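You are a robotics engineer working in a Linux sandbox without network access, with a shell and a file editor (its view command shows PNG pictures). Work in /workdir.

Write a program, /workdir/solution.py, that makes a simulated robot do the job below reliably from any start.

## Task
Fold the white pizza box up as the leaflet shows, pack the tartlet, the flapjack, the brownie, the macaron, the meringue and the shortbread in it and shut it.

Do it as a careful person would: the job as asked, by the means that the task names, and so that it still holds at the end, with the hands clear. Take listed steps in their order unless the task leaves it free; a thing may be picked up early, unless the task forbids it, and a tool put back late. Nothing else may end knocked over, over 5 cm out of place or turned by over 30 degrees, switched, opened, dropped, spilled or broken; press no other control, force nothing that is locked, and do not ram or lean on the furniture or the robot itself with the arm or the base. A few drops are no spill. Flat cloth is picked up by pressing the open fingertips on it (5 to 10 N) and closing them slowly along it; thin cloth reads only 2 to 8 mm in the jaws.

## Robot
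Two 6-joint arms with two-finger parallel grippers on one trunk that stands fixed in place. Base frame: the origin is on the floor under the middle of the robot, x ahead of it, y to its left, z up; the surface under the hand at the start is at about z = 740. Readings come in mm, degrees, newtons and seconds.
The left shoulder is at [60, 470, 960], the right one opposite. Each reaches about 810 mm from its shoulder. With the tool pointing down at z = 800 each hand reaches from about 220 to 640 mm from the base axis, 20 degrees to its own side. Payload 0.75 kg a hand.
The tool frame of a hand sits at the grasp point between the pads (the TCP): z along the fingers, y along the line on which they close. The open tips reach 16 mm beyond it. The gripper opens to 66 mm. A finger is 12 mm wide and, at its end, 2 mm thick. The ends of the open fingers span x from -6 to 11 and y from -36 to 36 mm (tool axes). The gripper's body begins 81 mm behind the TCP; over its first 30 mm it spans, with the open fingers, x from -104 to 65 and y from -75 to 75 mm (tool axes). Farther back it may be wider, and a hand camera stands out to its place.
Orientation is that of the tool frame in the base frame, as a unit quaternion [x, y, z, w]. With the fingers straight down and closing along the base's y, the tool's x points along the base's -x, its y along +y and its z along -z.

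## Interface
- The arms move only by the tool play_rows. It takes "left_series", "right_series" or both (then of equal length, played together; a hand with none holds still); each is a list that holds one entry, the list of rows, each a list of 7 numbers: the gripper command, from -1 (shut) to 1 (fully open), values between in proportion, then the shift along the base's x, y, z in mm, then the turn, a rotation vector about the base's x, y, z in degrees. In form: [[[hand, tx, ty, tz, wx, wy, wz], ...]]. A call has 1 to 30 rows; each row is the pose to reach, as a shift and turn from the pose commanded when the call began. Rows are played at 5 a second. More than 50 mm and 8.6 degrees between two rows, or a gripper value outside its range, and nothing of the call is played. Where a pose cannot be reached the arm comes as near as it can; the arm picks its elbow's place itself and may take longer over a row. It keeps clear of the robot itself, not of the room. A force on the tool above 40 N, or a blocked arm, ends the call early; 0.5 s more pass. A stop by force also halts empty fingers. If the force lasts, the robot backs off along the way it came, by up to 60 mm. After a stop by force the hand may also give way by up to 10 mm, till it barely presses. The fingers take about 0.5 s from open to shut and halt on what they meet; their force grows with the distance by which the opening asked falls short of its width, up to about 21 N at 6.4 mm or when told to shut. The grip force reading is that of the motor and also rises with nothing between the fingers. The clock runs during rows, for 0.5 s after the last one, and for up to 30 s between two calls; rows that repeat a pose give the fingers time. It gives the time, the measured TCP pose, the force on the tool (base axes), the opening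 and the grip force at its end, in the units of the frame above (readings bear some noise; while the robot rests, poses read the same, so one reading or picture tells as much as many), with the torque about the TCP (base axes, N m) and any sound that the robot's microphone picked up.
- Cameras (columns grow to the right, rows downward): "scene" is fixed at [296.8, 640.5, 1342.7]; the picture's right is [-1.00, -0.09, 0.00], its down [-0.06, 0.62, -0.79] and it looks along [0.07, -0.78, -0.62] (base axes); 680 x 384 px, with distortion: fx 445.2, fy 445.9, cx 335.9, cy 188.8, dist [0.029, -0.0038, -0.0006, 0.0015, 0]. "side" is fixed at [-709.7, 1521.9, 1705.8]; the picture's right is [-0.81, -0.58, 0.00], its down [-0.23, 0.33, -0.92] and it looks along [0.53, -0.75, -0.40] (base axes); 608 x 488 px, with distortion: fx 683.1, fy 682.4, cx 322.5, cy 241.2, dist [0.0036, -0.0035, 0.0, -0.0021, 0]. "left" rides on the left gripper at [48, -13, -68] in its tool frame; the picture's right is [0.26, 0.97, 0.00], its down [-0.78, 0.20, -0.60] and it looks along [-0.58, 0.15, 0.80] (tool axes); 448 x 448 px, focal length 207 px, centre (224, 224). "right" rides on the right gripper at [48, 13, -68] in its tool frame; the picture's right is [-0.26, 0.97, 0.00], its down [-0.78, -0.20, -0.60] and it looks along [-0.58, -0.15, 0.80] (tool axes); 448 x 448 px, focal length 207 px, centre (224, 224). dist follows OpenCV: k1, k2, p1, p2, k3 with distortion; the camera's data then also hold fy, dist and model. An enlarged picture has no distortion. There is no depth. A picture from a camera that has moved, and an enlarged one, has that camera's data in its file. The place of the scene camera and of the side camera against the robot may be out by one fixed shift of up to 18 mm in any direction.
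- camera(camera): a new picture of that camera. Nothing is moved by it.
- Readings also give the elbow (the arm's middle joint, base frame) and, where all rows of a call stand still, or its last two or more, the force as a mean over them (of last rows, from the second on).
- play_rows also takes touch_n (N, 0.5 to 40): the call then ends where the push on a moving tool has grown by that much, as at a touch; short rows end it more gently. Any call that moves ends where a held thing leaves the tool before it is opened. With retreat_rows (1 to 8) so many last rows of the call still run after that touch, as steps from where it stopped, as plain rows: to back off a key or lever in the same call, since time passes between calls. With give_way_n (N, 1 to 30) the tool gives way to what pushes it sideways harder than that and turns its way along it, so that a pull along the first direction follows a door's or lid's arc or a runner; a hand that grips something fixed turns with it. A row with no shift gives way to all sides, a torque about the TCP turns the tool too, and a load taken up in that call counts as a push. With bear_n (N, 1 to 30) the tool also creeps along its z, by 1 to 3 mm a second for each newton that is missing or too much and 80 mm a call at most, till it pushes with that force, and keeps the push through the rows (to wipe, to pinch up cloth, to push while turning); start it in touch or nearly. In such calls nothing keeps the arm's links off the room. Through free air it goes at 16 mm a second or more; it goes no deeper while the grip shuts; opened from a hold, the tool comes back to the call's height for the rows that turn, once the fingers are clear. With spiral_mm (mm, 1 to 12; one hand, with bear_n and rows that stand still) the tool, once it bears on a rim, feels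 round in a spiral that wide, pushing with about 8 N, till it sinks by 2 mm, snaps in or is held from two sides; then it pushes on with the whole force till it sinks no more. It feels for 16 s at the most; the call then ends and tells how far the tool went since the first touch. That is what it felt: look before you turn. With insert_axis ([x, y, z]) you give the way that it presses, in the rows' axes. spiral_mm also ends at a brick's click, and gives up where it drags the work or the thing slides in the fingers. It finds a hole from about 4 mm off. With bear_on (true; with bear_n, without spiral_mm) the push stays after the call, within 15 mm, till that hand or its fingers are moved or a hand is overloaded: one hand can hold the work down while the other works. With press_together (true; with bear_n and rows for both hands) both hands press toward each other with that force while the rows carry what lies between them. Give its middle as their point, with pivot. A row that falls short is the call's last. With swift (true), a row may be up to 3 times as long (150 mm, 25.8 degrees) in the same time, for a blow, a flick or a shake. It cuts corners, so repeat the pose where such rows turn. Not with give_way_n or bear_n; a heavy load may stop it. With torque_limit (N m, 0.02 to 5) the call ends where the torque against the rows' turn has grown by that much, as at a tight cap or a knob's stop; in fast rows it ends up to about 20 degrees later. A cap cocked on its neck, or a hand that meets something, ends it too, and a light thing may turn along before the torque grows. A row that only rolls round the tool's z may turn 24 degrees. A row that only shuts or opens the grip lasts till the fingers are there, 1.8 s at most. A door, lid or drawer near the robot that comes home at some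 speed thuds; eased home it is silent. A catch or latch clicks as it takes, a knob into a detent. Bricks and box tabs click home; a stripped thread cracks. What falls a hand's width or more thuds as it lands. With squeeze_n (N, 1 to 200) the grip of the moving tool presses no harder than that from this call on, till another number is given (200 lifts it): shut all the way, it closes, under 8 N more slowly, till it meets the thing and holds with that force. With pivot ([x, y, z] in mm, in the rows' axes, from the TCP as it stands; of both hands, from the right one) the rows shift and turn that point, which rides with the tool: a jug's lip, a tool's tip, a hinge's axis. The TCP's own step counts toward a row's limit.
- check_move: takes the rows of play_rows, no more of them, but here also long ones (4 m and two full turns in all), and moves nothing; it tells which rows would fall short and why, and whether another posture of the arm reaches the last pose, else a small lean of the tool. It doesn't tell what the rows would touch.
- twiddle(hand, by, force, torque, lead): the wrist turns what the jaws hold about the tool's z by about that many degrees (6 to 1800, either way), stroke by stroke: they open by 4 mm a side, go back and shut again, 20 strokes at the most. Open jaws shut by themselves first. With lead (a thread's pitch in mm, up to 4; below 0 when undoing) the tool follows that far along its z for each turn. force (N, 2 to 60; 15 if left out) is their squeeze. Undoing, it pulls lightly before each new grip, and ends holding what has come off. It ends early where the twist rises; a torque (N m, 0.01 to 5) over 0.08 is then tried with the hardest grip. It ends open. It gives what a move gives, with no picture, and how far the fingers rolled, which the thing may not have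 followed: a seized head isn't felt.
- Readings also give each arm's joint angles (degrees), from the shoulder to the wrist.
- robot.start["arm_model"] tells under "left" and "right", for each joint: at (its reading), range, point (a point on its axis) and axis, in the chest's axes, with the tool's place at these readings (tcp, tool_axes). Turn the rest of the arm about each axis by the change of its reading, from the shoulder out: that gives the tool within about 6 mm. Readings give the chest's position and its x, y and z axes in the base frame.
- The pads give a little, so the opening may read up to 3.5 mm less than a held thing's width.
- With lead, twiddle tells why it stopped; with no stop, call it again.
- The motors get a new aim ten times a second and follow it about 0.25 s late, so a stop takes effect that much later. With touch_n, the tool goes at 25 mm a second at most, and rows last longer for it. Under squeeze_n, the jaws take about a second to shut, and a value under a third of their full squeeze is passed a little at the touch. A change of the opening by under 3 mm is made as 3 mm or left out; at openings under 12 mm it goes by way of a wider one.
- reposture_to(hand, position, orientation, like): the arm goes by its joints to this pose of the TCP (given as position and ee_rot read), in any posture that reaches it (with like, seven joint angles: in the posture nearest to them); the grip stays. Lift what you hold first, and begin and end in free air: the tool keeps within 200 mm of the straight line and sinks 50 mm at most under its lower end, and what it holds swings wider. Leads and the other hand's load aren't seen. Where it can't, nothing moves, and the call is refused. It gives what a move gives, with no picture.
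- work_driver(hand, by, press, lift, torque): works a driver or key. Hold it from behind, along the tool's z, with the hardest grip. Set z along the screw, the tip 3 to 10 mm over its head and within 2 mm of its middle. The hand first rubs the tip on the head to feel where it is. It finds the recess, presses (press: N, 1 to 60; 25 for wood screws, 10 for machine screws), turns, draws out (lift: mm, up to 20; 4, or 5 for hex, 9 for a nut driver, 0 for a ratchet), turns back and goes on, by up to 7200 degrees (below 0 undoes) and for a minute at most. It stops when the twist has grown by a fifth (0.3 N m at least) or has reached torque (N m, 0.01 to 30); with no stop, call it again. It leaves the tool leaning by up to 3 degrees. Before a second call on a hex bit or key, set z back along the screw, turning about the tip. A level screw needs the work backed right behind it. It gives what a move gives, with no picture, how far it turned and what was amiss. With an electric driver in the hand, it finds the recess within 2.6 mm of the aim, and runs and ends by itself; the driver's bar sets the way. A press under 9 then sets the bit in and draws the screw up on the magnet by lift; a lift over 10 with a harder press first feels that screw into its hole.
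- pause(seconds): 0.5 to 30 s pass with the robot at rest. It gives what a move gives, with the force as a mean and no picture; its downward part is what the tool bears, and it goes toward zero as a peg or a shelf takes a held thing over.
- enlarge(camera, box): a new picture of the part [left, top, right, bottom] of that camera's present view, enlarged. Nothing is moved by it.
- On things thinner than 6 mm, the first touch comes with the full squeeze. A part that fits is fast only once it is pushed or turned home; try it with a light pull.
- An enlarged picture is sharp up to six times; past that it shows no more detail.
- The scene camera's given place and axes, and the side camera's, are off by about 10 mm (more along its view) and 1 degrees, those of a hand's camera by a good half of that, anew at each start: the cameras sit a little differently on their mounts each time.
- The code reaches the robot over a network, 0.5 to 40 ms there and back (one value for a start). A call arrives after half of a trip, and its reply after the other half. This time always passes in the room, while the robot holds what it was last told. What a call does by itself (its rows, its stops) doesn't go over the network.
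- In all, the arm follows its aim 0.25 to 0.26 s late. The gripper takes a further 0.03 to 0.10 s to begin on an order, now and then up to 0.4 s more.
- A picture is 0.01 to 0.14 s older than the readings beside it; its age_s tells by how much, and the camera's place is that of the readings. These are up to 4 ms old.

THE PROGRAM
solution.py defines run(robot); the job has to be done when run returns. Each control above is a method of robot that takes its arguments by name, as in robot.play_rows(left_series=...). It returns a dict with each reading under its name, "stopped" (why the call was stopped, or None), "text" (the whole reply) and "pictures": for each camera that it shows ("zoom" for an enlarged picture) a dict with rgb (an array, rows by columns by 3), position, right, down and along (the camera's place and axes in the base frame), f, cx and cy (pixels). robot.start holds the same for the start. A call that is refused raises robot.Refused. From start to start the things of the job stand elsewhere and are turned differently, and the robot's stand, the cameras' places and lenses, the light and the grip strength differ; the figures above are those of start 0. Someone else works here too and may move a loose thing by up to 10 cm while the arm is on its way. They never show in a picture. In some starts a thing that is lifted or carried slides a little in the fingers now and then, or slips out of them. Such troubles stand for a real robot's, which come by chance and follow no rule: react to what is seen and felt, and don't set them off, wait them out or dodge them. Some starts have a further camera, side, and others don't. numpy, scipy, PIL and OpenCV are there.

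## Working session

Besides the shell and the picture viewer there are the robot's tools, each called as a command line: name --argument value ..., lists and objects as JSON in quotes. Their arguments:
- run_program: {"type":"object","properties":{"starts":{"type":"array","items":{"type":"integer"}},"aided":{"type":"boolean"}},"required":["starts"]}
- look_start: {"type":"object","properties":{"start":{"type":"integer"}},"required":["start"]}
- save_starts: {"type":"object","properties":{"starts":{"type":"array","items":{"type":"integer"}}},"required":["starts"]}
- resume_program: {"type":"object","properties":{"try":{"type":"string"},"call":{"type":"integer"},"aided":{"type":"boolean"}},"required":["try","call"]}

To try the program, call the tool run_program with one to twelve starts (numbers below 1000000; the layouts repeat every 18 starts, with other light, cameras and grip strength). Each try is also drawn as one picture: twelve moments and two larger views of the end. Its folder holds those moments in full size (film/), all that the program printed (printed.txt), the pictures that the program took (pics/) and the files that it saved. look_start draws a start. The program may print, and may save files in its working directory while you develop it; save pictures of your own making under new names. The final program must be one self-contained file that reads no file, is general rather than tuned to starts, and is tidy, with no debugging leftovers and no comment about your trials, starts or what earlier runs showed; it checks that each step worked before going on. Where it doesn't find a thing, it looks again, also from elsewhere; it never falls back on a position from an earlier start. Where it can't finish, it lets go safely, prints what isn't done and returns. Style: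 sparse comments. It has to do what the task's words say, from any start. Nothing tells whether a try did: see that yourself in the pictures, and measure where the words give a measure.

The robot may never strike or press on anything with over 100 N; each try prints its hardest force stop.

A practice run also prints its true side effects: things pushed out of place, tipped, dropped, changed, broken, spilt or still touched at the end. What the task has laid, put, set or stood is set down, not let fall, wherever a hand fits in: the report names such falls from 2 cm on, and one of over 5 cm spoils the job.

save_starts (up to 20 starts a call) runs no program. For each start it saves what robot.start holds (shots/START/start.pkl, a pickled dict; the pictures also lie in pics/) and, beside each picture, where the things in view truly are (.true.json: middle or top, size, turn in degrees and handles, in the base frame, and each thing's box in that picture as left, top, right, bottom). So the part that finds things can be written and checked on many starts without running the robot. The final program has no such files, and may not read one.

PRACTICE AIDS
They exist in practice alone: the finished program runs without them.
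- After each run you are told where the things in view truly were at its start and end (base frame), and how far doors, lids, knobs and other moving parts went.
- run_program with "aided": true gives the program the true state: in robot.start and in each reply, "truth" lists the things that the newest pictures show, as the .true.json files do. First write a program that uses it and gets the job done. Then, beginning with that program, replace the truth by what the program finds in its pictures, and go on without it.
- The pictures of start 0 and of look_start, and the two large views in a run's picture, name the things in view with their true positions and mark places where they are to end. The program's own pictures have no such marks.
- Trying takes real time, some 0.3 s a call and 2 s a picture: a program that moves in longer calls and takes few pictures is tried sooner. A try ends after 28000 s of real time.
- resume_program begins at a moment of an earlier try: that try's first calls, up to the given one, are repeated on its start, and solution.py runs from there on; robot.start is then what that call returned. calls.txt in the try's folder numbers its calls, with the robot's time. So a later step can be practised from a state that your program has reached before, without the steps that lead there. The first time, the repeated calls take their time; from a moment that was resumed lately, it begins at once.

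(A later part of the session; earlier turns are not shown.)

resume_program --try "038_start0" --call 10 --aided true

```text
start 0: the program crashed; ended at 117 s after 63 calls; force stops 1, the hardest at 40 N; side effects: none; picture: runs/040_start0/film.png
truly, at the start (base frame, mm): white pizza box middle [452.0, -228.0, 741.0], turned -175.0 degrees; tartlet middle [434.0, 248.0, 753.0], turned -114.0 degrees; white pizza box inside top [452.0, -230.0, 743.0], turned -175.0 degrees; flapjack middle [395.0, 176.0, 753.0], turned -30.0 degrees; brownie middle [510.0, 208.0, 754.0], turned -123.0 degrees; macaron middle [471.0, 135.0, 754.0], turned -111.0 degrees; meringue middle [586.0, 167.0, 754.0], turned -25.0 degrees; shortbread middle [547.0, 95.0, 752.0], turned -32.0 degrees; white pizza box right front ear middle [315.0, -108.0, 741.0], turned to -0.0 degrees (shut 90.0, open 0.0); white pizza box right side middle [327.0, -240.0, 741.0], turned to 0.0 degrees (shut 90.0, open 0.0); white pizza box front wall middle [440.0, -98.0, 741.0], turned to -0.0 degrees (shut 90.0, open 0.0); small baking tray middle [490.0, 171.0, 744.0], turned -118.0 degrees; white pizza box wall top middle [437.0, -70.0, 741.0], turned to 0.0 degrees (shut 90.0, open 0.0); white pizza box inner wall middle [435.0, -44.0, 741.0], turned to 0.0 degrees (shut 90.0, open 0.0); white pizza box right back ear middle [339.0, -369.0, 741.0], turned to 0.0 degrees (shut 90.0, open 0.0); white pizza box left front ear middle [564.0, -84.0, 741.0], turned to -0.0 degrees (shut 90.0, open 0.0)
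truly, at the end (base frame, mm): white pizza box middle [400.0, -222.0, 741.0], turned -175.0 degrees; tartlet middle [434.0, 248.0, 753.0], turned -114.0 degrees; white pizza box inside top [400.0, -223.0, 743.0], turned -175.0 degrees; flapjack middle [395.0, 176.0, 753.0], turned -30.0 degrees; brownie middle [510.0, 208.0, 754.0], turned -123.0 degrees; macaron middle [471.0, 135.0, 754.0], turned -111.0 degrees; meringue middle [586.0, 167.0, 754.0], turned -25.0 degrees; shortbread middle [547.0, 95.0, 752.0], turned -32.0 degrees; white pizza box left side middle [525.0, -211.0, 742.0], turned to 1.4 degrees (shut 90.0, open 0.0); white pizza box left back ear middle [536.0, -340.0, 742.0], turned to 0.4 degrees (shut 90.0, open 0.0); white pizza box left front ear middle [514.0, -79.0, 742.0], turned to 0.1 degrees (shut 90.0, open 0.0); white pizza box back wall middle [411.0, -352.0, 742.0], turned to 0.0 degrees (shut 90.0, open 0.0); white pizza box front wall middle [389.0, -91.0, 742.0], turned to 0.1 degrees (shut 90.0, open 0.0); white pizza box wall top middle [386.0, -64.0, 742.0], turned to -0.0 degrees (shut 90.0, open 0.0); box leaflet middle [740.0, -283.0, 873.0], turned -98.0 degrees; white pizza box right side middle [297.0, -231.0, 766.0], turned to 85.5 degrees (shut 90.0, open 0.0)
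truly, parts that move: white pizza box right front ear turns from 90 (shut) to 0 (open) degrees: -0 at the start, -17.6 to 0.1 on the way, -6 at the end; white pizza box right side turns from 90 (shut) to 0 (open) degrees: 0 at the start, 0 to 143.7 on the way, 85.5 at the end; white pizza box front wall turns from 90 (shut) to 0 (open) degrees: -0 at the start, -0 to 0.2 on the way, 0.1 at the end; white pizza box wall top turns from 90 (shut) to 0 (open) degrees: 0 at the start, 0 to 0 on the way, -0 at the end; white pizza box inner wall turns from 90 (shut) to 0 (open) degrees: 0 at the start, 0 to 0 on the way, -0 at the end; white pizza box right back ear turns from 90 (shut) to 0 (open) degrees: 0 at the start, -18.1 to 0.2 on the way, -6.5 at the end; white pizza box left front ear turns from 90 (shut) to 0 (open) degrees: -0 at the start, -0 to 0.1 on the way, 0.1 at the end; white pizza box back wall turns from 90 (shut) to 0 (open) degrees: -0 at the start, -0 to 0.1 on the way, 0 at the end
    {}
    box [ 419.4 -216.6] -175.3 5
('right side', (101.5, 0), 0, 48.1, 1)
   dz -0.0 dpsi -0.2
   x 3.8 seat -0.1 -0.1 bias 2 -6.3 -1:53.8/26 3:53.8/23 9:53.4/26 15:52.8/27 21:52.2/25 25:51.8/26
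    {'right side': 31.0}
    {'right side': 9.3}
    box [ 420. -216.] -175.0 5
   x 5.0 seat 1.2 -0.2 bias 0 -6.7 10:52.2/18 22:45.1/12 35:44.5/19 48:44.2/19
    {'right side': 55.7}
    {'right side': 24.5}
    box [ 427.  -216.6] -175.7 5
   x 10.9 seat 1.7 0.1 bias 0 -14.0 10:40.3/13 22:39.7/16 35:39.4/18 48:38.4/20
    {'right side': 75.7}
#52 r shut [93  0 19] e [-8.2  0.2 13.2] 1.6 F [ 0  3 26] w 2.2 20.8 
#53 r pinch [92 -1 18] e [-0.8 -0.5 12. ] 0.9 F [ 4  5 22] w 2.2 20.8 
    {'right side': 141.3, 'right front ear': -9.5, 'right back ear': -9.6}
    {'right side': 143.7, 'right front ear': -17.6, 'right back ear': -18.1}
    {'right side': 85.7, 'right front ear': -6.0, 'right back ear': -6.5}
    box [ 410. -220.] -175.0 5
    {}
    box [ 410. -220.] -175.0 5
('left side', (-101.5, 20), 180, 48.1, -1)
   dz 0.6 dpsi 0.3
#73 r  [-116   20    3] e [ 1.9  0.3 -0.4] 1.2 F [3 1 0] w 55.7 0.1 stopped in row 2 (right hand): the force on the tool passed its limit 
Traceback (most recent call last):
  File "solution.py", line 209, in run
    try: main(R,L)
         ~~~~^^^^^
  File "solution.py", line 314, in main
    print(a); f=Flap(R,*a); f.fold(h); view()
                            ~~~~~~^^^
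  File "solution.py", line 279, in fold
    w=s.stroke(x,[[-2,-1],[0,1.5,3],[5,7,9],[11,13,15],[17,19,21],[23,25]],13,25,9,first=True); s.back()
  File "solution.py", line 268, in stroke
    s.step([(x-drag*(i+1)/len(seg),a,f(a),100) for i,a in enumerate(seg)],N if w>8 else 8,P if w>8 else 0)
    ~~~~~~^^^^^^^^^^^^^^^^^^^^^^^^^^^^^^^^^^^^^^^^^^^^^^^^^^^^^^^^^^^^^^^^^^^^^^^^^^^^^^^^^^^^^^^^^^^^^^^^
  File "solution.py", line 245, in step
    if W.last['stopped']: raise RuntimeError('stopped')
                          ^^^^^^^^^^^^^^^^^^^^^^^^^^^^^
RuntimeError: stopped
```

```bash
cd /workdir; ls; ls runs | tail -50; cat mk0.sh; wc -l src/*; cat src/geo0.py src/kin0.py
```

```text
Z.pkl
an1.py
an2.py
an3.py
an4.py
an5.py
an6.py
an7.py
an8.py
an9.py
fit5.pkl
lay.py
lp.py
mk0.sh
mont.py
pics
rect.py
runs
shots
solution.py
src
start0
tools_truth.py
truepose.npy
v
002_start0
003_start0
004_start5
005_start0
006_start0
007_start0
008_start0
009_start0
010_start0
011_start0
012_start0
013_start0
014_start0
015_start0
016_start0
017_start0
018_start0
019_start0
020_start0
021_start0
022_start0
023_start0
024_start0
025_start0
025_start18
025_start36
025_start54
026_start0
026_start20
027_start0
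028_start0
029_start0
030_start0
031_start0
032_start0
033_start0
034_start0
035_start0
036_start0
037_start0
038_start0
039_start0
040_start0
cat src/geo0.py src/kin0.py src/start0.py src/arm1.py src/prim1.py - > solution.py
python3 - "$@" >> solution.py <<'P'
import sys,glob,pickle
if len(sys.argv)>2:
    s=pickle.load(open(glob.glob(f'runs/{int(sys.argv[1]):03d}*')[0]+'/log.pkl','rb'))[0]; print('RESUME=',(int(sys.argv[2]),s[int(sys.argv[2])]))
else: print('RESUME=None')
P
  112 src/arm0.py
  117 src/arm1.py
   23 src/exp0.py
   65 src/geo0.py
   26 src/kin0.py
   65 src/prim0.py
  100 src/prim1.py
    2 src/start0.py
  510 total
import numpy as np, cv2
from scipy.spatial.transform import Rotation as Rot
def rv(v): return Rot.from_rotvec(v,degrees=True).as_matrix()
def tf(R=None,p=(0,0,0)):
    T=np.eye(4); T[:3,3]=p
    if R is not None: T[:3,:3]=R
    return T
def about(pt,ax,deg):
    R=rv(np.asarray(ax,float)*deg); return tf(R,pt-R@np.asarray(pt,float))
def app(T,P): return np.asarray(P)@T[:3,:3].T+T[:3,3]
def camT(p): return tf(np.array([p['right'],p['down'],p['along']]).T,p['position'])
def project(p,T,P):
    c=(P-T[:3,3])@T[:3,:3]; z=np.maximum(c[...,2],1e-3); x=c[...,0]/z;y=c[...,1]/z
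    if 'dist' in p:
        k1,k2,p1,p2,k3=p['dist']; r=np.minimum(x*x+y*y,3); s=1+k1*r+k2*r*r+k3*r**3
        x,y=x*s+2*p1*x*y+p2*(r+2*x*x),y*s+p1*(r+2*y*y)+2*p2*x*y
    return np.stack([p['f']*x+p['cx']-.5,p.get('fy',p['f'])*y+p['cy']-.5],-1)
half=[(0,-205.4),(40,-205.4),(41,-208.4),(70.5,-208.4),(71.5,-205.4),(95.5,-205.4),(99,-161.4),(99,-154.6),(102.6,-154.6),(102.6,-106.6),(104.5,-103.2),(104.6,-161.7),(137.5,-161.7),(147.3,-142),(147.3,-103.2),(149.6,-103.2),(149.6,103.2),(147.8,103.2),(147.8,138.5),(137.8,157.8),(105,157.8),(104.8,103.2),(101.6,106.4),(101.6,154.6),(98.2,154.6),(98.3,160.4),(106.1,162.4),(115,169.2),(127.1,185.5),(137.4,204),(137.4,335),(98.4,350),(98,357.4),(92.2,357.4),(80.8,397),(0,397)]
OUT=np.array(half+[(-x,y) for x,y in half[-2:0:-1]])
SLOTS=[np.array([(37.8,-101.4),(37.8,-97.1),(74,-97.1),(74,-101.4)])+[dx,0] for dx in (0,-111.8)]
def samples(step=5):
    P=[];N=[]
    for poly in [OUT]+SLOTS:
        for a,b in zip(poly,np.roll(poly,-1,0)):
            L=np.linalg.norm(b-a)
            if L<8: continue
            n=max(1,int(L/step)); d=(b-a)/L
            for t in (np.arange(n)+.5)/n:
                q=a+(b-a)*t
                if 100<abs(q[0])<106 and abs(d[1])>.9 and 103<abs(q[1])<162: continue
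                P.append([*q,2.8]); N.append([d[1],-d[0],0])
    return np.array(P),np.array(N)
SP,SN=samples()
FING=np.array([(5.1,0,16),(-5.1,0,16),(5.1,2.2,16),(-5.1,2.2,16),(15.5,6,-38),(17,20,-38),(26,8,-50),(26,22,-50),(-29,8,-54),(-29,22,-54),(-22,8,-72),(15,8,-72),(-22,22,-72),(15,22,-72)])
def finger_mask(p,mount,w,grow=6):
    m=np.zeros(p['rgb'].shape[:2],np.uint8)
    for s in (1,-1):
        for part in (FING[:6],FING[[0,1,2,3,4,5,8,9]],FING[4:]):
            F=(part+[0,w/2,0])*[1,s,1]
            uv=np.clip(project(p,mount,F),-3000,3000).astype(np.int32); cv2.fillConvexPoly(m,cv2.convexHull(uv),1)
    return cv2.dilate(m,np.ones((2*grow+1,)*2,np.uint8))>0
def sample(img,uv): return cv2.remap(img,uv[...,0].astype(np.float32),uv[...,1].astype(np.float32),cv2.INTER_LINEAR,borderMode=cv2.BORDER_REPLICATE)
def fit_flat(p,T0,B,mask,ranges=(30,30,20,12,8,5,3,3),P=None,N=None,prior=(15,5),sign=1):
    g=cv2.GaussianBlur(np.log(p['rgb'].astype(np.float32).mean(2)+10),(0,0),.8); H,W=g.shape
    P=app(B,SP if P is None else P); N=(SN if N is None else N)@B[:3,:3].T
    x=np.zeros(6); cam=lambda x:tf(rv(x[3:])@T0[:3,:3],T0[:3,3]+x[:3])
    D=np.cross(N,B[:3,2])
    for r in ranges:
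        T=cam(x); uv=project(p,T,P); t=project(p,T,P+D)-uv; n=np.stack([t[:,1],-t[:,0]],1); n/=np.linalg.norm(n,axis=1)[:,None]+1e-9
        n*=np.sign(((project(p,T,P+N)-uv)*n).sum(1))[:,None]
        ok=(uv>3).all(1)&(uv[:,0]<W-4)&(uv[:,1]<H-4)&((P-T[:3,3])@T[:3,2]>10)
        ok[ok]&=~mask[uv[ok,1].astype(int),uv[ok,0].astype(int)]
        k=np.arange(-r-1,r+1.1,.5); U=uv[ok,None]+k[None,:,None]*n[ok,None]
        pr=sample(g,U); gr=sign*(pr[:,:-2]-pr[:,2:])*(sample(mask.astype(np.float32),U)[:,1:-1]<.5); k=k[1:-1]
        i=np.clip((np.minimum(gr,.25)*np.exp(-.5*(k/r)**2)+.05*gr).argmax(1),1,len(k)-2); j=np.arange(len(i))
        for _ in range(3): i=np.clip(i+(gr[j,i+1]>gr[j,i])-(gr[j,i-1]>gr[j,i]),1,len(k)-2)
        a,b,c=gr[j,i-1],gr[j,i],gr[j,i+1]; d=k[i]+.25*np.clip((a-c)/np.minimum(a-2*b+c,-1e-6),-1,1)
        good=b>.06; Pk=P[ok][good]; nk=n[ok][good]; tgt=((uv[ok]*n[ok]).sum(1)+d)[good]
        f=lambda x:(project(p,cam(x),Pk)*nk).sum(1)-tgt
        pw=np.repeat(1/np.array(prior),3)
        for it in range(4):
            e=f(x); J=np.stack([(f(x+h*.01)-e)/.01 for h in np.eye(6)],1); sc=max(r/(2+it),.6); w=1/(1+(e/sc)**2)**2/sc**2/3
            A=J.T@(J*w[:,None])+np.diag(pw**2); x=x-np.linalg.solve(A,J.T@(w*e)+pw**2*x)
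    e=f(x)
    return cam(x),dict(n=int(ok.sum()),inl=int((abs(e)<1).sum()),rms=float(np.sqrt(np.mean(e[abs(e)<1]**2))),cov=np.linalg.inv(A),uv=project(p,cam(x),P[ok]),x=x)
JI=[0,1,3,4,5,6]
class Kin:
    def __init__(s,start,n):
        m=start['arm_model'][n]; s.at=np.array(m['at'])[JI]; s.pt=np.array(m['point'])[JI]+[0,0,960]
        s.ax=np.array(m['axis'])[JI]; s.ax/=np.linalg.norm(s.ax,axis=1)[:,None]; s.lim=np.array(m['range'])[JI]
        U,_,V=np.linalg.svd(np.array(m['tool_axes']).T); s.T0=tf(U@V,np.array(m['tcp'])+[0,0,960])
    def chain(s,q):
        T=np.eye(4); pts=[];axs=[]
        for i in range(6):
            pts.append(app(T,s.pt[i])); axs.append(T[:3,:3]@s.ax[i]); T=T@about(s.pt[i],s.ax[i],q[i]-s.at[i])
        return T@s.T0,np.array(pts),np.array(axs)
    def fk(s,q): return s.chain(q)[0]
    def jac(s,q):
        T,p,a=s.chain(q); return T,np.vstack([np.cross(a,T[:3,3]-p).T*np.pi/180,a.T])
    def grav(s,q):
        T,p,a=s.chain(q)
        ms=[(1,.79,.3*p[1]+.7*p[2]),(2,.32,.65*p[2]+.35*p[4]),(3,.41,.17*p[2]+.83*p[4]),(4,.12,app(T,[0,0,-160])),(5,.62,app(T,[-25,0,-100]))]
        return np.array([sum(m*np.cross(c-p[i],[0,0,-9.81e-3])@a[i] for j,m,c in ms if j>=i) for i in range(6)])
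    def ik(s,T,q):
        q=np.array(q,float)
        for _ in range(40):
            C,J=s.jac(q); e=np.r_[T[:3,3]-C[:3,3],Rot.from_matrix(T[:3,:3]@C[:3,:3].T).as_rotvec(degrees=True)]
            if abs(e).max()<.02: break
            W=np.array([1,1,1,3,3,3.]); A=J*W[:,None]; d=np.linalg.solve(A.T@A+.02*np.eye(6),A.T@(e*W))
            q=np.clip(q+d*min(1,20/abs(d).max()),s.lim[:,0],s.lim[:,1])
        return q,abs(e).max()
```

```bash
cd /workdir; cat src/start0.py | head -60; cat src/arm1.py src/prim1.py
```

```text
START0={'arm_model': {'left': {'at': [51.25, 13.56, 0.0, 82.19, 0.04, 85.56, 50.98], 'range': [[-175.0, 175.0], [-104.0, 70.0], [0.0, 0.0], [2.0, 178.0], [-175.0, 175.0], [-105.0, 126.0], [-175.0, 175.0]], 'point': [[60.0, 470.0, -48.1], [60.0, 470.0, 0.0], [60.0, 470.0, 0.0], [140.3, 370.0, 277.7], [264.8, 214.8, 257.6], [327.1, 137.2, 247.6], [325.5, 139.0, 142.9]], 'axis': [[0.0, 0.0, -1.0], [0.7799, 0.6259, 0.0], [0.0, 0.0, 0.0], [0.7799, 0.6259, 0.0], [-0.6227, 0.776, 0.1003], [0.7799, 0.6259, -0.0006], [0.0148, -0.0175, 0.9997]], 'slides': [False, False, False, False, False, False, False], 'tcp': [324.2, 140.7, 47.9], 'tool_axes': [[-0.9999, 0.0039, 0.0141], [0.0041, 0.9998, 0.0174], [-0.014, 0.0175, -0.9997]]}, 'right': {'at': [51.09, 12.06, 0.0, 79.77, 0.04, 89.39, 50.9], 'range': [[-175.0, 175.0], [-104.0, 70.0], [0.0, 0.0], [2.0, 178.0], [-175.0, 175.0], [-105.0, 126.0], [-175.0, 175.0]], 'point': [[60.0, -470.0, -48.0], [60.0, -470.0, 0.0], [60.0, -470.0, 0.0], [135.9, -375.9, 280.9], [261.5, -220.4, 274.6], [324.3, -142.6, 271.4], [322.8, -144.3, 166.7]], 'axis': [[0.0, 0.0, 1.0], [-0.7781, 0.6281, 0.0], [0.0, 0.0, 0.0], [-0.7781, 0.6281, 0.0], [0.6278, 0.7777, -0.0318], [-0.7781, 0.6281, 0.0007], [-0.0139, -0.016, -0.9998]], 'slides': [False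, False, False, False, False, False, False], 'tcp': [321.6, -145.8, 71.7], 'tool_axes': [[-0.9999, -0.0024, 0.0131], [-0.0026, 0.9999, -0.0159], [-0.0131, -0.016, -0.9998]]}}, 'pictures': {'scene': {'position': [296.8, 640.5, 1342.7], 'right': [-0.9956, -0.0941, 0.0], 'down': [-0.0582, 0.6159, -0.7857], 'along': [0.0739, -0.7822, -0.6187], 'f': 445.2, 'cx': 335.9, 'cy': 188.8, 'fy': 445.9, 'dist': [0.029, -0.0038, -0.0006, 0.0015, 0.0], 'model': 'radial', 'age_s': 0.045}, 'side': {'position': [-709.7, 1521.9, 1705.8], 'right': [-0.8145, -0.5802, 0.0], 'down': [-0.2326, 0.3266, -0.9161], 'along': [0.5315, -0.7462, -0.401], 'f': 683.1, 'cx': 322.5, 'cy': 241.2, 'fy': 682.4, 'dist': [0.0036, -0.0035, 0.0, -0.0021, 0.0], 'model': 'radial', 'age_s': 0.04}}}
START0['pictures']['scene']['rgb']=np.zeros((384,680));START0['pictures']['side']['rgb']=np.zeros((488,608))
import pickle,time,os
np.set_printoptions(suppress=True,linewidth=200,precision=1)
CAL={'right':([0.97,-0.22,0.44,-3.85,-2.78,1.53],[-7.1,5.5,-1.5,-.3,-.3,.1]),'left':([0.2,1.43,-0.27,-0.16,-2.14,2.67],[-6.1,-.6,1.2,-.2,-1,0])}
def rvec(R): return Rot.from_matrix(R).as_rotvec(degrees=True)
def down(yaw=0,tilt=(0,0,0)): return rv(tilt)@rv([0,0,yaw])@np.diag([-1.,1,-1])
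def lerp(A,B,t): return tf(rv(t*rvec(B[:3,:3]@A[:3,:3].T))@A[:3,:3],A[:3,3]+t*(B[:3,3]-A[:3,3]))
def gap(A,B): return np.linalg.norm(A[:3,3]-B[:3,3]),np.linalg.norm(rvec(A[:3,:3]@B[:3,:3].T))
class W: last=None; n=0; snap={}; arms={}; robot=None; ang={}; log=[]
BOX=tf(rv([0,0,-174.6]),[452.2,-228.2,740])
def call(name,**kw):
    W.n+=1; r=getattr(W.robot,name)(**kw)
    if 'right_position' in r: W.last=r
    return r
def snap(): W.snap[W.n]=pickle.dumps((BOX,W.ang,{n:{k:v for k,v in a.__dict__.items() if k!='K'} for n,a in W.arms.items()},{k:v for k,v in W.last.items() if k not in('pictures','truth')}))
KP=np.array([1.5,4.8,4.0,1.0,1.9,.3]); SAG=np.array([0,-.14,-.16,-.7,-.4,0]); BAND=np.array([.26,.17,.2,.22,.18,.33]); BANDG=np.array([0,.078,.11,0,0,0])
class Arm:
    def __init__(s,n,st=None):
        s.n=n; s.K=Kin(START0,n); W.arms[n]=s
        if st: s.__dict__.update(st); return
        s.off=np.array(CAL[n][0]); b=CAL[n][1]; s.B=tf(None,b[:3]+s.K.pt[1])@tf(rv(b[3:]))@tf(None,-s.K.pt[1])
        s.w=W.last[n+'_width']; s.trim=np.zeros((2,6)); s.z=np.zeros(6); s.sync()
    def sync(s):
        s.cmd=tf(None,[0,0,6])@s.read()
        call('reposture_to',hand=s.n,position=s.cmd[:3,3].tolist(),orientation=Rot.from_matrix(s.cmd[:3,:3]).as_quat().tolist(),like=W.last[s.n+'_joint angles'])
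        s.qp=s.q(); s.qc=s.K.ik(s.cmd,s.qp)[0]; s.goal=s.true(); s.loaded=False; s.synced=True
    def read(s): return tf(Rot.from_quat(W.last[s.n+'_ee_rot']).as_matrix(),W.last[s.n+'_position'])
    def q(s):
        q=np.array(W.last[s.n+'_joint angles'])[JI]; T,J=s.K.jac(q); A=s.read(); w=np.array([1,1,1,.8,.8,.8])
        e=np.r_[A[:3,3]-T[:3,3],rvec(A[:3,:3]@T[:3,:3].T)]; J=J*w[:,None]
        return q+np.linalg.solve(J.T@J+np.eye(6),J.T@(e*w))
    def true(s): return s.B@s.K.fk(s.q()+s.off)
    def width(s): return W.last[s.n+'_width']
    def force(s): return np.array(W.last[s.n+'_ft_force'])
    def solve(s,T,q):
        q,e=s.K.ik(np.linalg.inv(s.B)@T,q+s.off)
        if e>1: print('UNREACHABLE',s.n,round(e,1))
        return q-s.off
    def offset(s,q,z,tau=0):
        g=s.K.grav(q); return SAG*g+(BAND+BANDG*abs(g-tau))*z+tau/KP
    def play(s,Ts,ws=None,tag='',press=0,at=0,**kw):
        Fs=np.array(press,float); Fs=np.array([0,0,-Fs]) if Fs.ndim==0 else Fs
        Fs=np.broadcast_to(Fs,(len(Ts),3))@BOX[:3,:3].T; loaded=bool(Fs.any())
        q0=s.q(); q=s.qp if loaded and s.loaded else q0; prev=s.cmd; rows=[]; run=np.zeros(6)
        for i,T in enumerate(Ts):
            qn=s.solve(T,q); d=qn-q; q=qn; w0=s.w; run=np.where(run*d<0,0,run)+d
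            if ws is not None: s.w=float(np.clip(ws[i],0,66))
            s.z=np.sign(d)+(s.z-np.sign(d))*np.exp(-abs(d)/(.25 if loaded else .06))
            J=s.K.jac(q)[1]; tau=J[:3].T@Fs[i]*.0573+J[3:].T@np.cross(T[:3,:3]@[0,at*s.w/2,16],Fs[i])/1000
            s.qc=q+s.offset(q,s.z,tau)+s.trim[0]*(1-s.z)/2+s.trim[1]*(1+s.z)/2; C=s.K.fk(s.qc)
            n=int(max(1,*np.ceil(np.array(gap(prev,C))/[48,8.3])))
            rows+=[(lerp(prev,C,k/n),w0+(s.w-w0)*k/n) for k in range(1,n+1)]; prev=C
        s.qp=q; s.goal=Ts[-1]; s.loaded=loaded
        while rows:
            now,rows=rows[:30],rows[30:]
            call('play_rows',**{s.n+'_series':[[[w/33-1,*map(float,C[:3,3]-s.cmd[:3,3]),*map(float,rvec(C[:3,:3]@s.cmd[:3,:3].T))] for C,w in now]]},**kw); s.cmd=now[-1][0]
            if W.last['stopped']: break
        q=s.q(); s.report(tag)
        if 'measured one' in W.last['text']: s.cmd=s.read(); s.qc=s.qp=q; s.goal=s.true(); s.synced=False
        elif not loaded:
            s.trim*=np.exp(-abs(q-q0)/30)
            e=np.clip(s.qc-q-s.offset(q,s.z),-1,1)
            for k,sg in enumerate((-1,1)): s.trim[k]+=np.where((s.z*sg>.7)&((run*sg>.08)),.7*(e-s.trim[k]),0)
        snap(); return W.last
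    def report(s,tag=''):
        T=s.true(); G=s.goal; tip=[0,0,16]; Rb=BOX[:3,:3].T
        extra=[l for l in W.last['text'].split('\n') if 'sound' in l or 'heard' in l or 'click' in l]
        W.log.append((W.n,s.n,tag,T,G,s.qc,{k:v for k,v in W.last.items() if k not in('pictures','truth')}))
        if tag or extra or W.last['stopped']:
            print(f"#{W.n}",s.n[0],tag,app(np.linalg.inv(BOX),app(T,tip)).round().astype(int),'e',Rb@(app(T,tip)-app(G,tip)),'%.1f'%gap(T,G)[1],'F',(Rb@s.force()).round().astype(int),'w',s.width(),W.last[s.n+'_finger_force'],(W.last['stopped'] or '')[:70],*extra)
    def path(s,T,step=30,astep=7,hold=0):
        A=s.goal; n=int(max(1,*np.ceil(np.array(gap(A,T))/[step,astep])))
        return [lerp(A,T,min(i,n)/n) for i in range(1,n+1+hold)]
    def go(s,T,w=None,step=30,astep=7,hold=0,**kw):
        Ts=s.path(T,step,astep,hold); s.play(Ts,None if w is None else [w]*len(Ts),**kw)
    def fly(s,T,w=None):
        if not s.synced: s.sync()
        q0=s.q(); p=T[:3,3]-s.K.pt[1]; az=np.degrees(np.arctan2(p[1],p[0])); sg=s.K.ax[0,2]
        yaw=np.degrees(np.arctan2(-T[1,0]-T[0,1],T[1,1]-T[0,0])); q1=s.solve(T,[sg*az,20,80,0,80,np.clip(sg*((az-yaw+180)%360-180),-170,170)])
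        A=s.true(); n=int(max(1,abs(q1-q0).max()/7.5,gap(A,T)[0]/35)+1); Ts=[]
        for t in np.arange(1,n+1)/n: C=s.B@s.K.fk(q0+(q1-q0)*t+s.off); C[:3,3]=A[:3,3]+t*(T[:3,3]-A[:3,3]); Ts.append(C)
        s.play(Ts,None if w is None else [w]*n)
    def settle(s,n=2,tol=.8):
        for _ in range(n):
            if np.linalg.norm(app(s.true(),[0,0,16])-app(s.goal,[0,0,16]))<tol and gap(s.true(),s.goal)[1]<.35: break
            s.play([s.goal])
def tipT(P,R,y=0):
    R=BOX[:3,:3]@R; return tf(R,app(BOX,P)-R@[0,y,16])
def zoom(P,half=110,cam='scene'):
    p=START0['pictures'][cam]; P=app(BOX,P); u,v=project(p,camT(p),P); h=half*p['f']/np.linalg.norm(P-p['position']); H,Wd=p['rgb'].shape[:2]; w=h*Wd/H
    r=call('enlarge',camera=cam,box=[int(max(0,u-w)),int(max(0,v-h)),int(min(Wd,u+w)),int(min(H,v+h))]); angles(r); return r
def angles(r):
    if r.get('seen'): return
    r['seen']=1
    T=r.get('truth') or []; A={t['name'][16:]:t['now'] for t in T if 'now' in t}
    print('   ',{k:v for k,v in A.items() if abs(v)>.4 and abs(v-W.ang.get(k,0))>.15 or abs(v-W.ang.get(k,0))>.5},*[('tilt',t['tilt']) for t in T if t['name']=='white pizza box' and t['tilt']]); W.ang.update(A)
def hz(n='right',box=(100,60,360,320)):
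    r=call('enlarge',camera=n,box=list(box)); angles(r); return r
PIV={'':(0,0),'right side':(101.5,0),'left side':(-101.5,0),'front wall':(0,-106.6),'back wall':(0,106.4),'lid':(0,154.6)}
def rebox(r=None):
    r=r or call('camera',camera='side'); angles(r); A=[];B=[];ya=[]
    for t in r.get('truth') or []:
        k=t['name'][16:]
        if t['name'].startswith('white') and k in PIV and (k!='lid' or abs(W.ang.get('back wall',0))<3): A.append(PIV[k]); B.append(t.get('pivot',t['centre'])[:2])
        if t['name']=='white pizza box': ya=t['yaw']
    if not A: print('no box'); return
    A=np.array(A,float);B=np.array(B,float); a=A-A.mean(0); b=B-B.mean(0)
    y=np.degrees(np.arctan2((a[:,0]*b[:,1]-a[:,1]*b[:,0]).sum(),(a*b).sum())) if len(A)>1 else ya
    BOX[:3,:3]=rv([0,0,y]); BOX[:2,3]=B.mean(0)-BOX[:2,:2]@A.mean(0); print('    box',BOX[:2,3],round(y,1),len(A)); snap()
def view(P=(0,0,20),half=170,cam='scene'): rebox(zoom(P,half,cam))
def inbox(A): return np.linalg.inv(BOX)@A.true()
def run(robot):
    W.robot=robot; W.last=robot.start
    if RESUME:
        B,W.ang,st,W.last=pickle.loads(RESUME[1]); BOX[:]=B; W.n=RESUME[0]; R=Arm('right',st['right']); L=Arm('left',st['left'])
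    else: R=Arm('right'); L=Arm('left')
    try: main(R,L)
    finally: pickle.dump((W.snap,W.log),open('log.pkl','wb'))
def cs(a): return np.array([np.cos(np.radians(a)),np.sin(np.radians(a))])
def polar(th,r,off=1.4): return np.array([0,1.4])+r*cs(th)+off*cs(th-90)
class Flap:
    def __init__(s,A,name,H,deg,L,sgn=1,lean=0):
        s.A=A; s.name=name; s.F=tf(rv([0,0,deg]),[*H,0]); s.L=L; s.sgn=sgn; s.lean=lean; s.dz=0; s.dpsi=0
    def P(s,x,psi,w,z=2.8):
        lam=s.lean*np.clip(psi/25,0,1); R=s.F[:3,:3]@rv([0,-psi-s.dpsi,0])@rv([lam,0,0])@down(-90*s.sgn)
        return tipT(app(s.F,[x,0,z+s.dz+2.2*max(0,cs(psi)[1])+5.1*abs(cs(lam)[1])*cs(psi)[0]]),R,-s.sgn*w/2)
    def tip(s,side):
        return app(np.linalg.inv(BOX@s.F)@s.A.true(),[0,side*s.sgn*s.A.width()/2,16])
    def look(s,half=60): return zoom(app(s.F,[10,0,20]),half)
    def play(s,seq,tag="",**kw):
        Ts=[];ws=[];Fs=[]; prev=s.state
        for now in seq:
            now=np.array(now,float); n=int(max(1,*np.ceil(abs(now-prev)[:3]/[8,6,8])))
            for t in np.arange(1,n+1)/n:
                x,p,w,q,N,P=prev*(1-t)+t*now; Ts.append(s.P(x,p,w)); ws.append(w-q); Fs.append(s.F[:3,:3]@[-P,0,-N])
            prev=now
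        s.state=prev; s.A.play(Ts,ws,press=Fs,at=-s.sgn,tag=tag,**kw)
    def hover(s,x,psi,w,high=None):
        A=s.A
        if high: A.fly(s.P(x,psi,w,high),w=w)
        A.go(s.P(x,psi,w,8),w=w,step=15); A.settle(2,1); s.state=np.array([x,psi,w,0,0,0.])
    def touch(s,x,th,psi):
        e=polar(th,s.L)-[x,2.8]; d=e@cs(psi+90); return e@cs(psi)-.115*max(d,0),d
    def roll(s,x,th0,psi0,psis):
        from scipy.optimize import brentq
        d0=s.touch(x,th0,psi0)[1]; out=[]
        for a in psis:
            th=brentq(lambda t:s.touch(x,t,a)[1]-d0,a-20,a+90); out.append((a,s.touch(x,th,a)[0],th))
        return out
    def st(s): print('      out',s.tip(1),'in',s.tip(-1))
    def step(s,seq,N,P=0,**kw):
        s.play([(x,a,w,q,N+s.bias,P) for x,a,w,q in seq],**kw); s.bias=float(np.clip(s.bias+.6*(N-s.A.force()[2]),-6,14))
        if W.last['stopped']: raise RuntimeError('stopped')
    def feel(s,x=-12,high=70):
        w=min(65.5,s.L-x+6); v=-np.degrees(2.8/w); s.dz=s.dpsi=0; s.bias=3; s.rest=0
        s.hover(x,v-2,w,high)
        s.A.go(s.P(x,v-2,w,2.8+w*.035),press=10,at=s.sgn); s.h1=s.tip(1)[2]
        s.play([(x,v+2,w,0,12,0)]); s.h2=s.tip(-1)[2]
        s.dz=s.h2-2.8; s.dpsi=np.degrees((s.h1-s.dz)/w); print('   dz %.1f dpsi %.1f'%(s.dz,s.dpsi))
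    def outer(s,x,w):
        return s.P(x,-np.degrees(2.8/w)-2,w,2.8+w*.035)
    def stroke(s,x,psis,G,N,P,drag=.6,first=False):
        A=s.A; w0=s.L-x; w=min(65.5,w0+6); v=-np.degrees(2.8/w0); up=tf(None,[0,0,6]); x0=x+w0+5-w
        A.play([up@A.goal,up@s.outer(x0,w),up@s.outer(x0,w)],[s.state[2],w,w],squeeze_n=200)
        A.play([s.outer(x0,w)]*2+[s.outer(x-1,w0),s.outer(x-3,w0),s.outer(x-4,w0)],[w,w,w0,w0,w0],press=[s.F[:3,:3]@f for f in np.array([[0,0,-7]]*2+[[-3,0,-7]]*3)],at=s.sgn)
        s.x=x; x=s.tip(-1)[0]; s.state=np.array([x,v-2,w0,0,8,2]); a0=v-.15 if first else v+1.5
        for i in range(3):
            s.step([(x,a0,w0,0)],N-3,2); o,k=s.tip(1)[2]-s.h1,s.tip(-1)[2]-s.h2
            if not first or k<.3 and o<.25 and abs(A.force()[2]-N+3)<5: break
            a0-=np.degrees((o-k)/w0)+.1*np.sign(o-k)*(max(o,k)>.25)
        s.state[3]=100; s.step([(x,a0,w0,100)]*4,N-3,P/2,squeeze_n=G); log=['%.1f'%(A.width()-w0)]
        for seg in psis:
            w=A.width(); p=s.state[1]
            if w<.8 or first and w<w0-10: break
            x=s.tip(-1)[0]; s.state[[0,2]]=x,w; f=lambda a:max(w-(cs(p+4)[0]-cs(a+4)[0])*14,min(w,2.6))
            s.step([(x-drag*(i+1)/len(seg),a,f(a),100) for i,a in enumerate(seg)],N if w>8 else 8,P if w>8 else 0)
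            log.append('%d:%.1f/%d'%(seg[-1],A.width(),A.force()[2]))
        print('   x %.1f seat %.1f %.1f bias %.0f'%(x-s.x,o,k,s.bias),*log); s.look()
        return A.width()
    def back(s,w2=64):
        x=s.tip(-1)[0]; a=s.state[1]; w=s.A.width(); s.state=np.array([x,a,w,0,10,0]); X=s.x if w>20 else -3
        s.play([(x,a,w+4,0,6,0),(x,a,w+6,0,5,0),(x,a*.8,max(w+6,w2-12),0,5,0),((x+X)/2,a/3,w2,0,6,0),(X,0,w2,0,6,0),(X,0,w2,0,6,-2)],squeeze_n=200)
        s.A.go(tf(None,[0,0,8])@s.A.goal); rebox()
    def fold(s,hold=30):
        s.feel(); x=-12 if s.L>44 else -15
        for i in range(4):
            w=s.stroke(x,[[-2,-1],[0,1.5,3],[5,7,9],[11,13,15],[17,19,21],[23,25]],13,25,9,first=True); s.back()
            if w>s.L-x-10: break
        for i in range(4):
            w=s.stroke(x,np.linspace(2,48,12).reshape(4,3),12,17,5,1)
            if i and w>8:
                x1=s.tip(-1)[0]; s.step([(x1,48,w/2,100),(x1,48,3,100),(x1,48,3,100),(x1,48,3,100)],10,squeeze_n=200,tag='shut'); w=s.A.width()
            if .8<w<8: break
            s.back()
        x1=s.tip(-1)[0]; s.step([(x1,50,3,100)]*2,10,squeeze_n=200,tag='pinch'); s.look()
        if hold: call('pause',seconds=hold); s.look()
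        s.back(60); s.away()
    def away(s):
        s.A.go(tf(None,[0,0,70])@s.A.goal,step=20)
def lean(n,P,deg):
    u=np.array([60,470 if n=='left' else -470,0])-app(BOX,P); u[2]=0; u/=np.linalg.norm(u)
    return BOX[:3,:3].T@down(np.degrees(np.arctan2(-u[1],-u[0])),np.cross([0,0,1],u)*deg)
def hold(A,P,deg=25,F=22,R=None):
    R=lean(A.n,P,deg) if R is None else R; P=np.array(P,float)
    A.fly(tipT(P+[0,0,60],R),w=0); A.go(tipT(P+[0,0,10],R),step=15); A.go(tipT(P,R),press=F,hold=1,tag='hold')
def unhold(A,h=60):
    A.go(tf(None,[0,0,8])@A.goal,hold=1); A.go(tf(None,[0,0,h])@A.goal)
def ear(A,sx,sy,R,h=24,end=100):
    P=lambda a,r,z=h:np.array([sx*(108-r*cs(a)[1]),sy*(103.2+r*cs(a)[0]),z])
    A.fly(tipT(P(-36,50,80),R),w=0); A.go(tipT(P(-36,50),R),step=15)
    A.play([tipT(P(a,46),R) for a in np.arange(-30,71,10)],tag='ear'); zoom(P(90,20),80)
    A.play([tipT(P(a,44),R) for a in np.arange(80,161,10)]+[tipT([sx*end,sy*60,h],R)]*2,tag='ear'); zoom(P(90,20),80)
    A.play([tipT(P(a,r,z),R) for a,r,z in ((150,45,h),(130,48,h),(110,50,h+5),(90,52,h+15),(80,54,h+35),(80,54,h+60))])

def drag(A,P,to,yaw,N=8):
    P=np.array([*P,2.8]); R=down(90); R=R if abs((BOX[:3,:3]@R)[0,0]+1)<1 else down(-90)
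    A.fly(tipT(P+[0,0,60],R),w=64); A.go(tipT(P+[0,0,8],R),step=15); A.go(tipT(P,R),press=N,hold=1)
    BOX[:]=tf(rv([0,0,yaw]),[*to,740]); A.go(tipT(P,R),press=N,step=12,astep=1.5,hold=1,tag='drag'); unhold(A); rebox()
```

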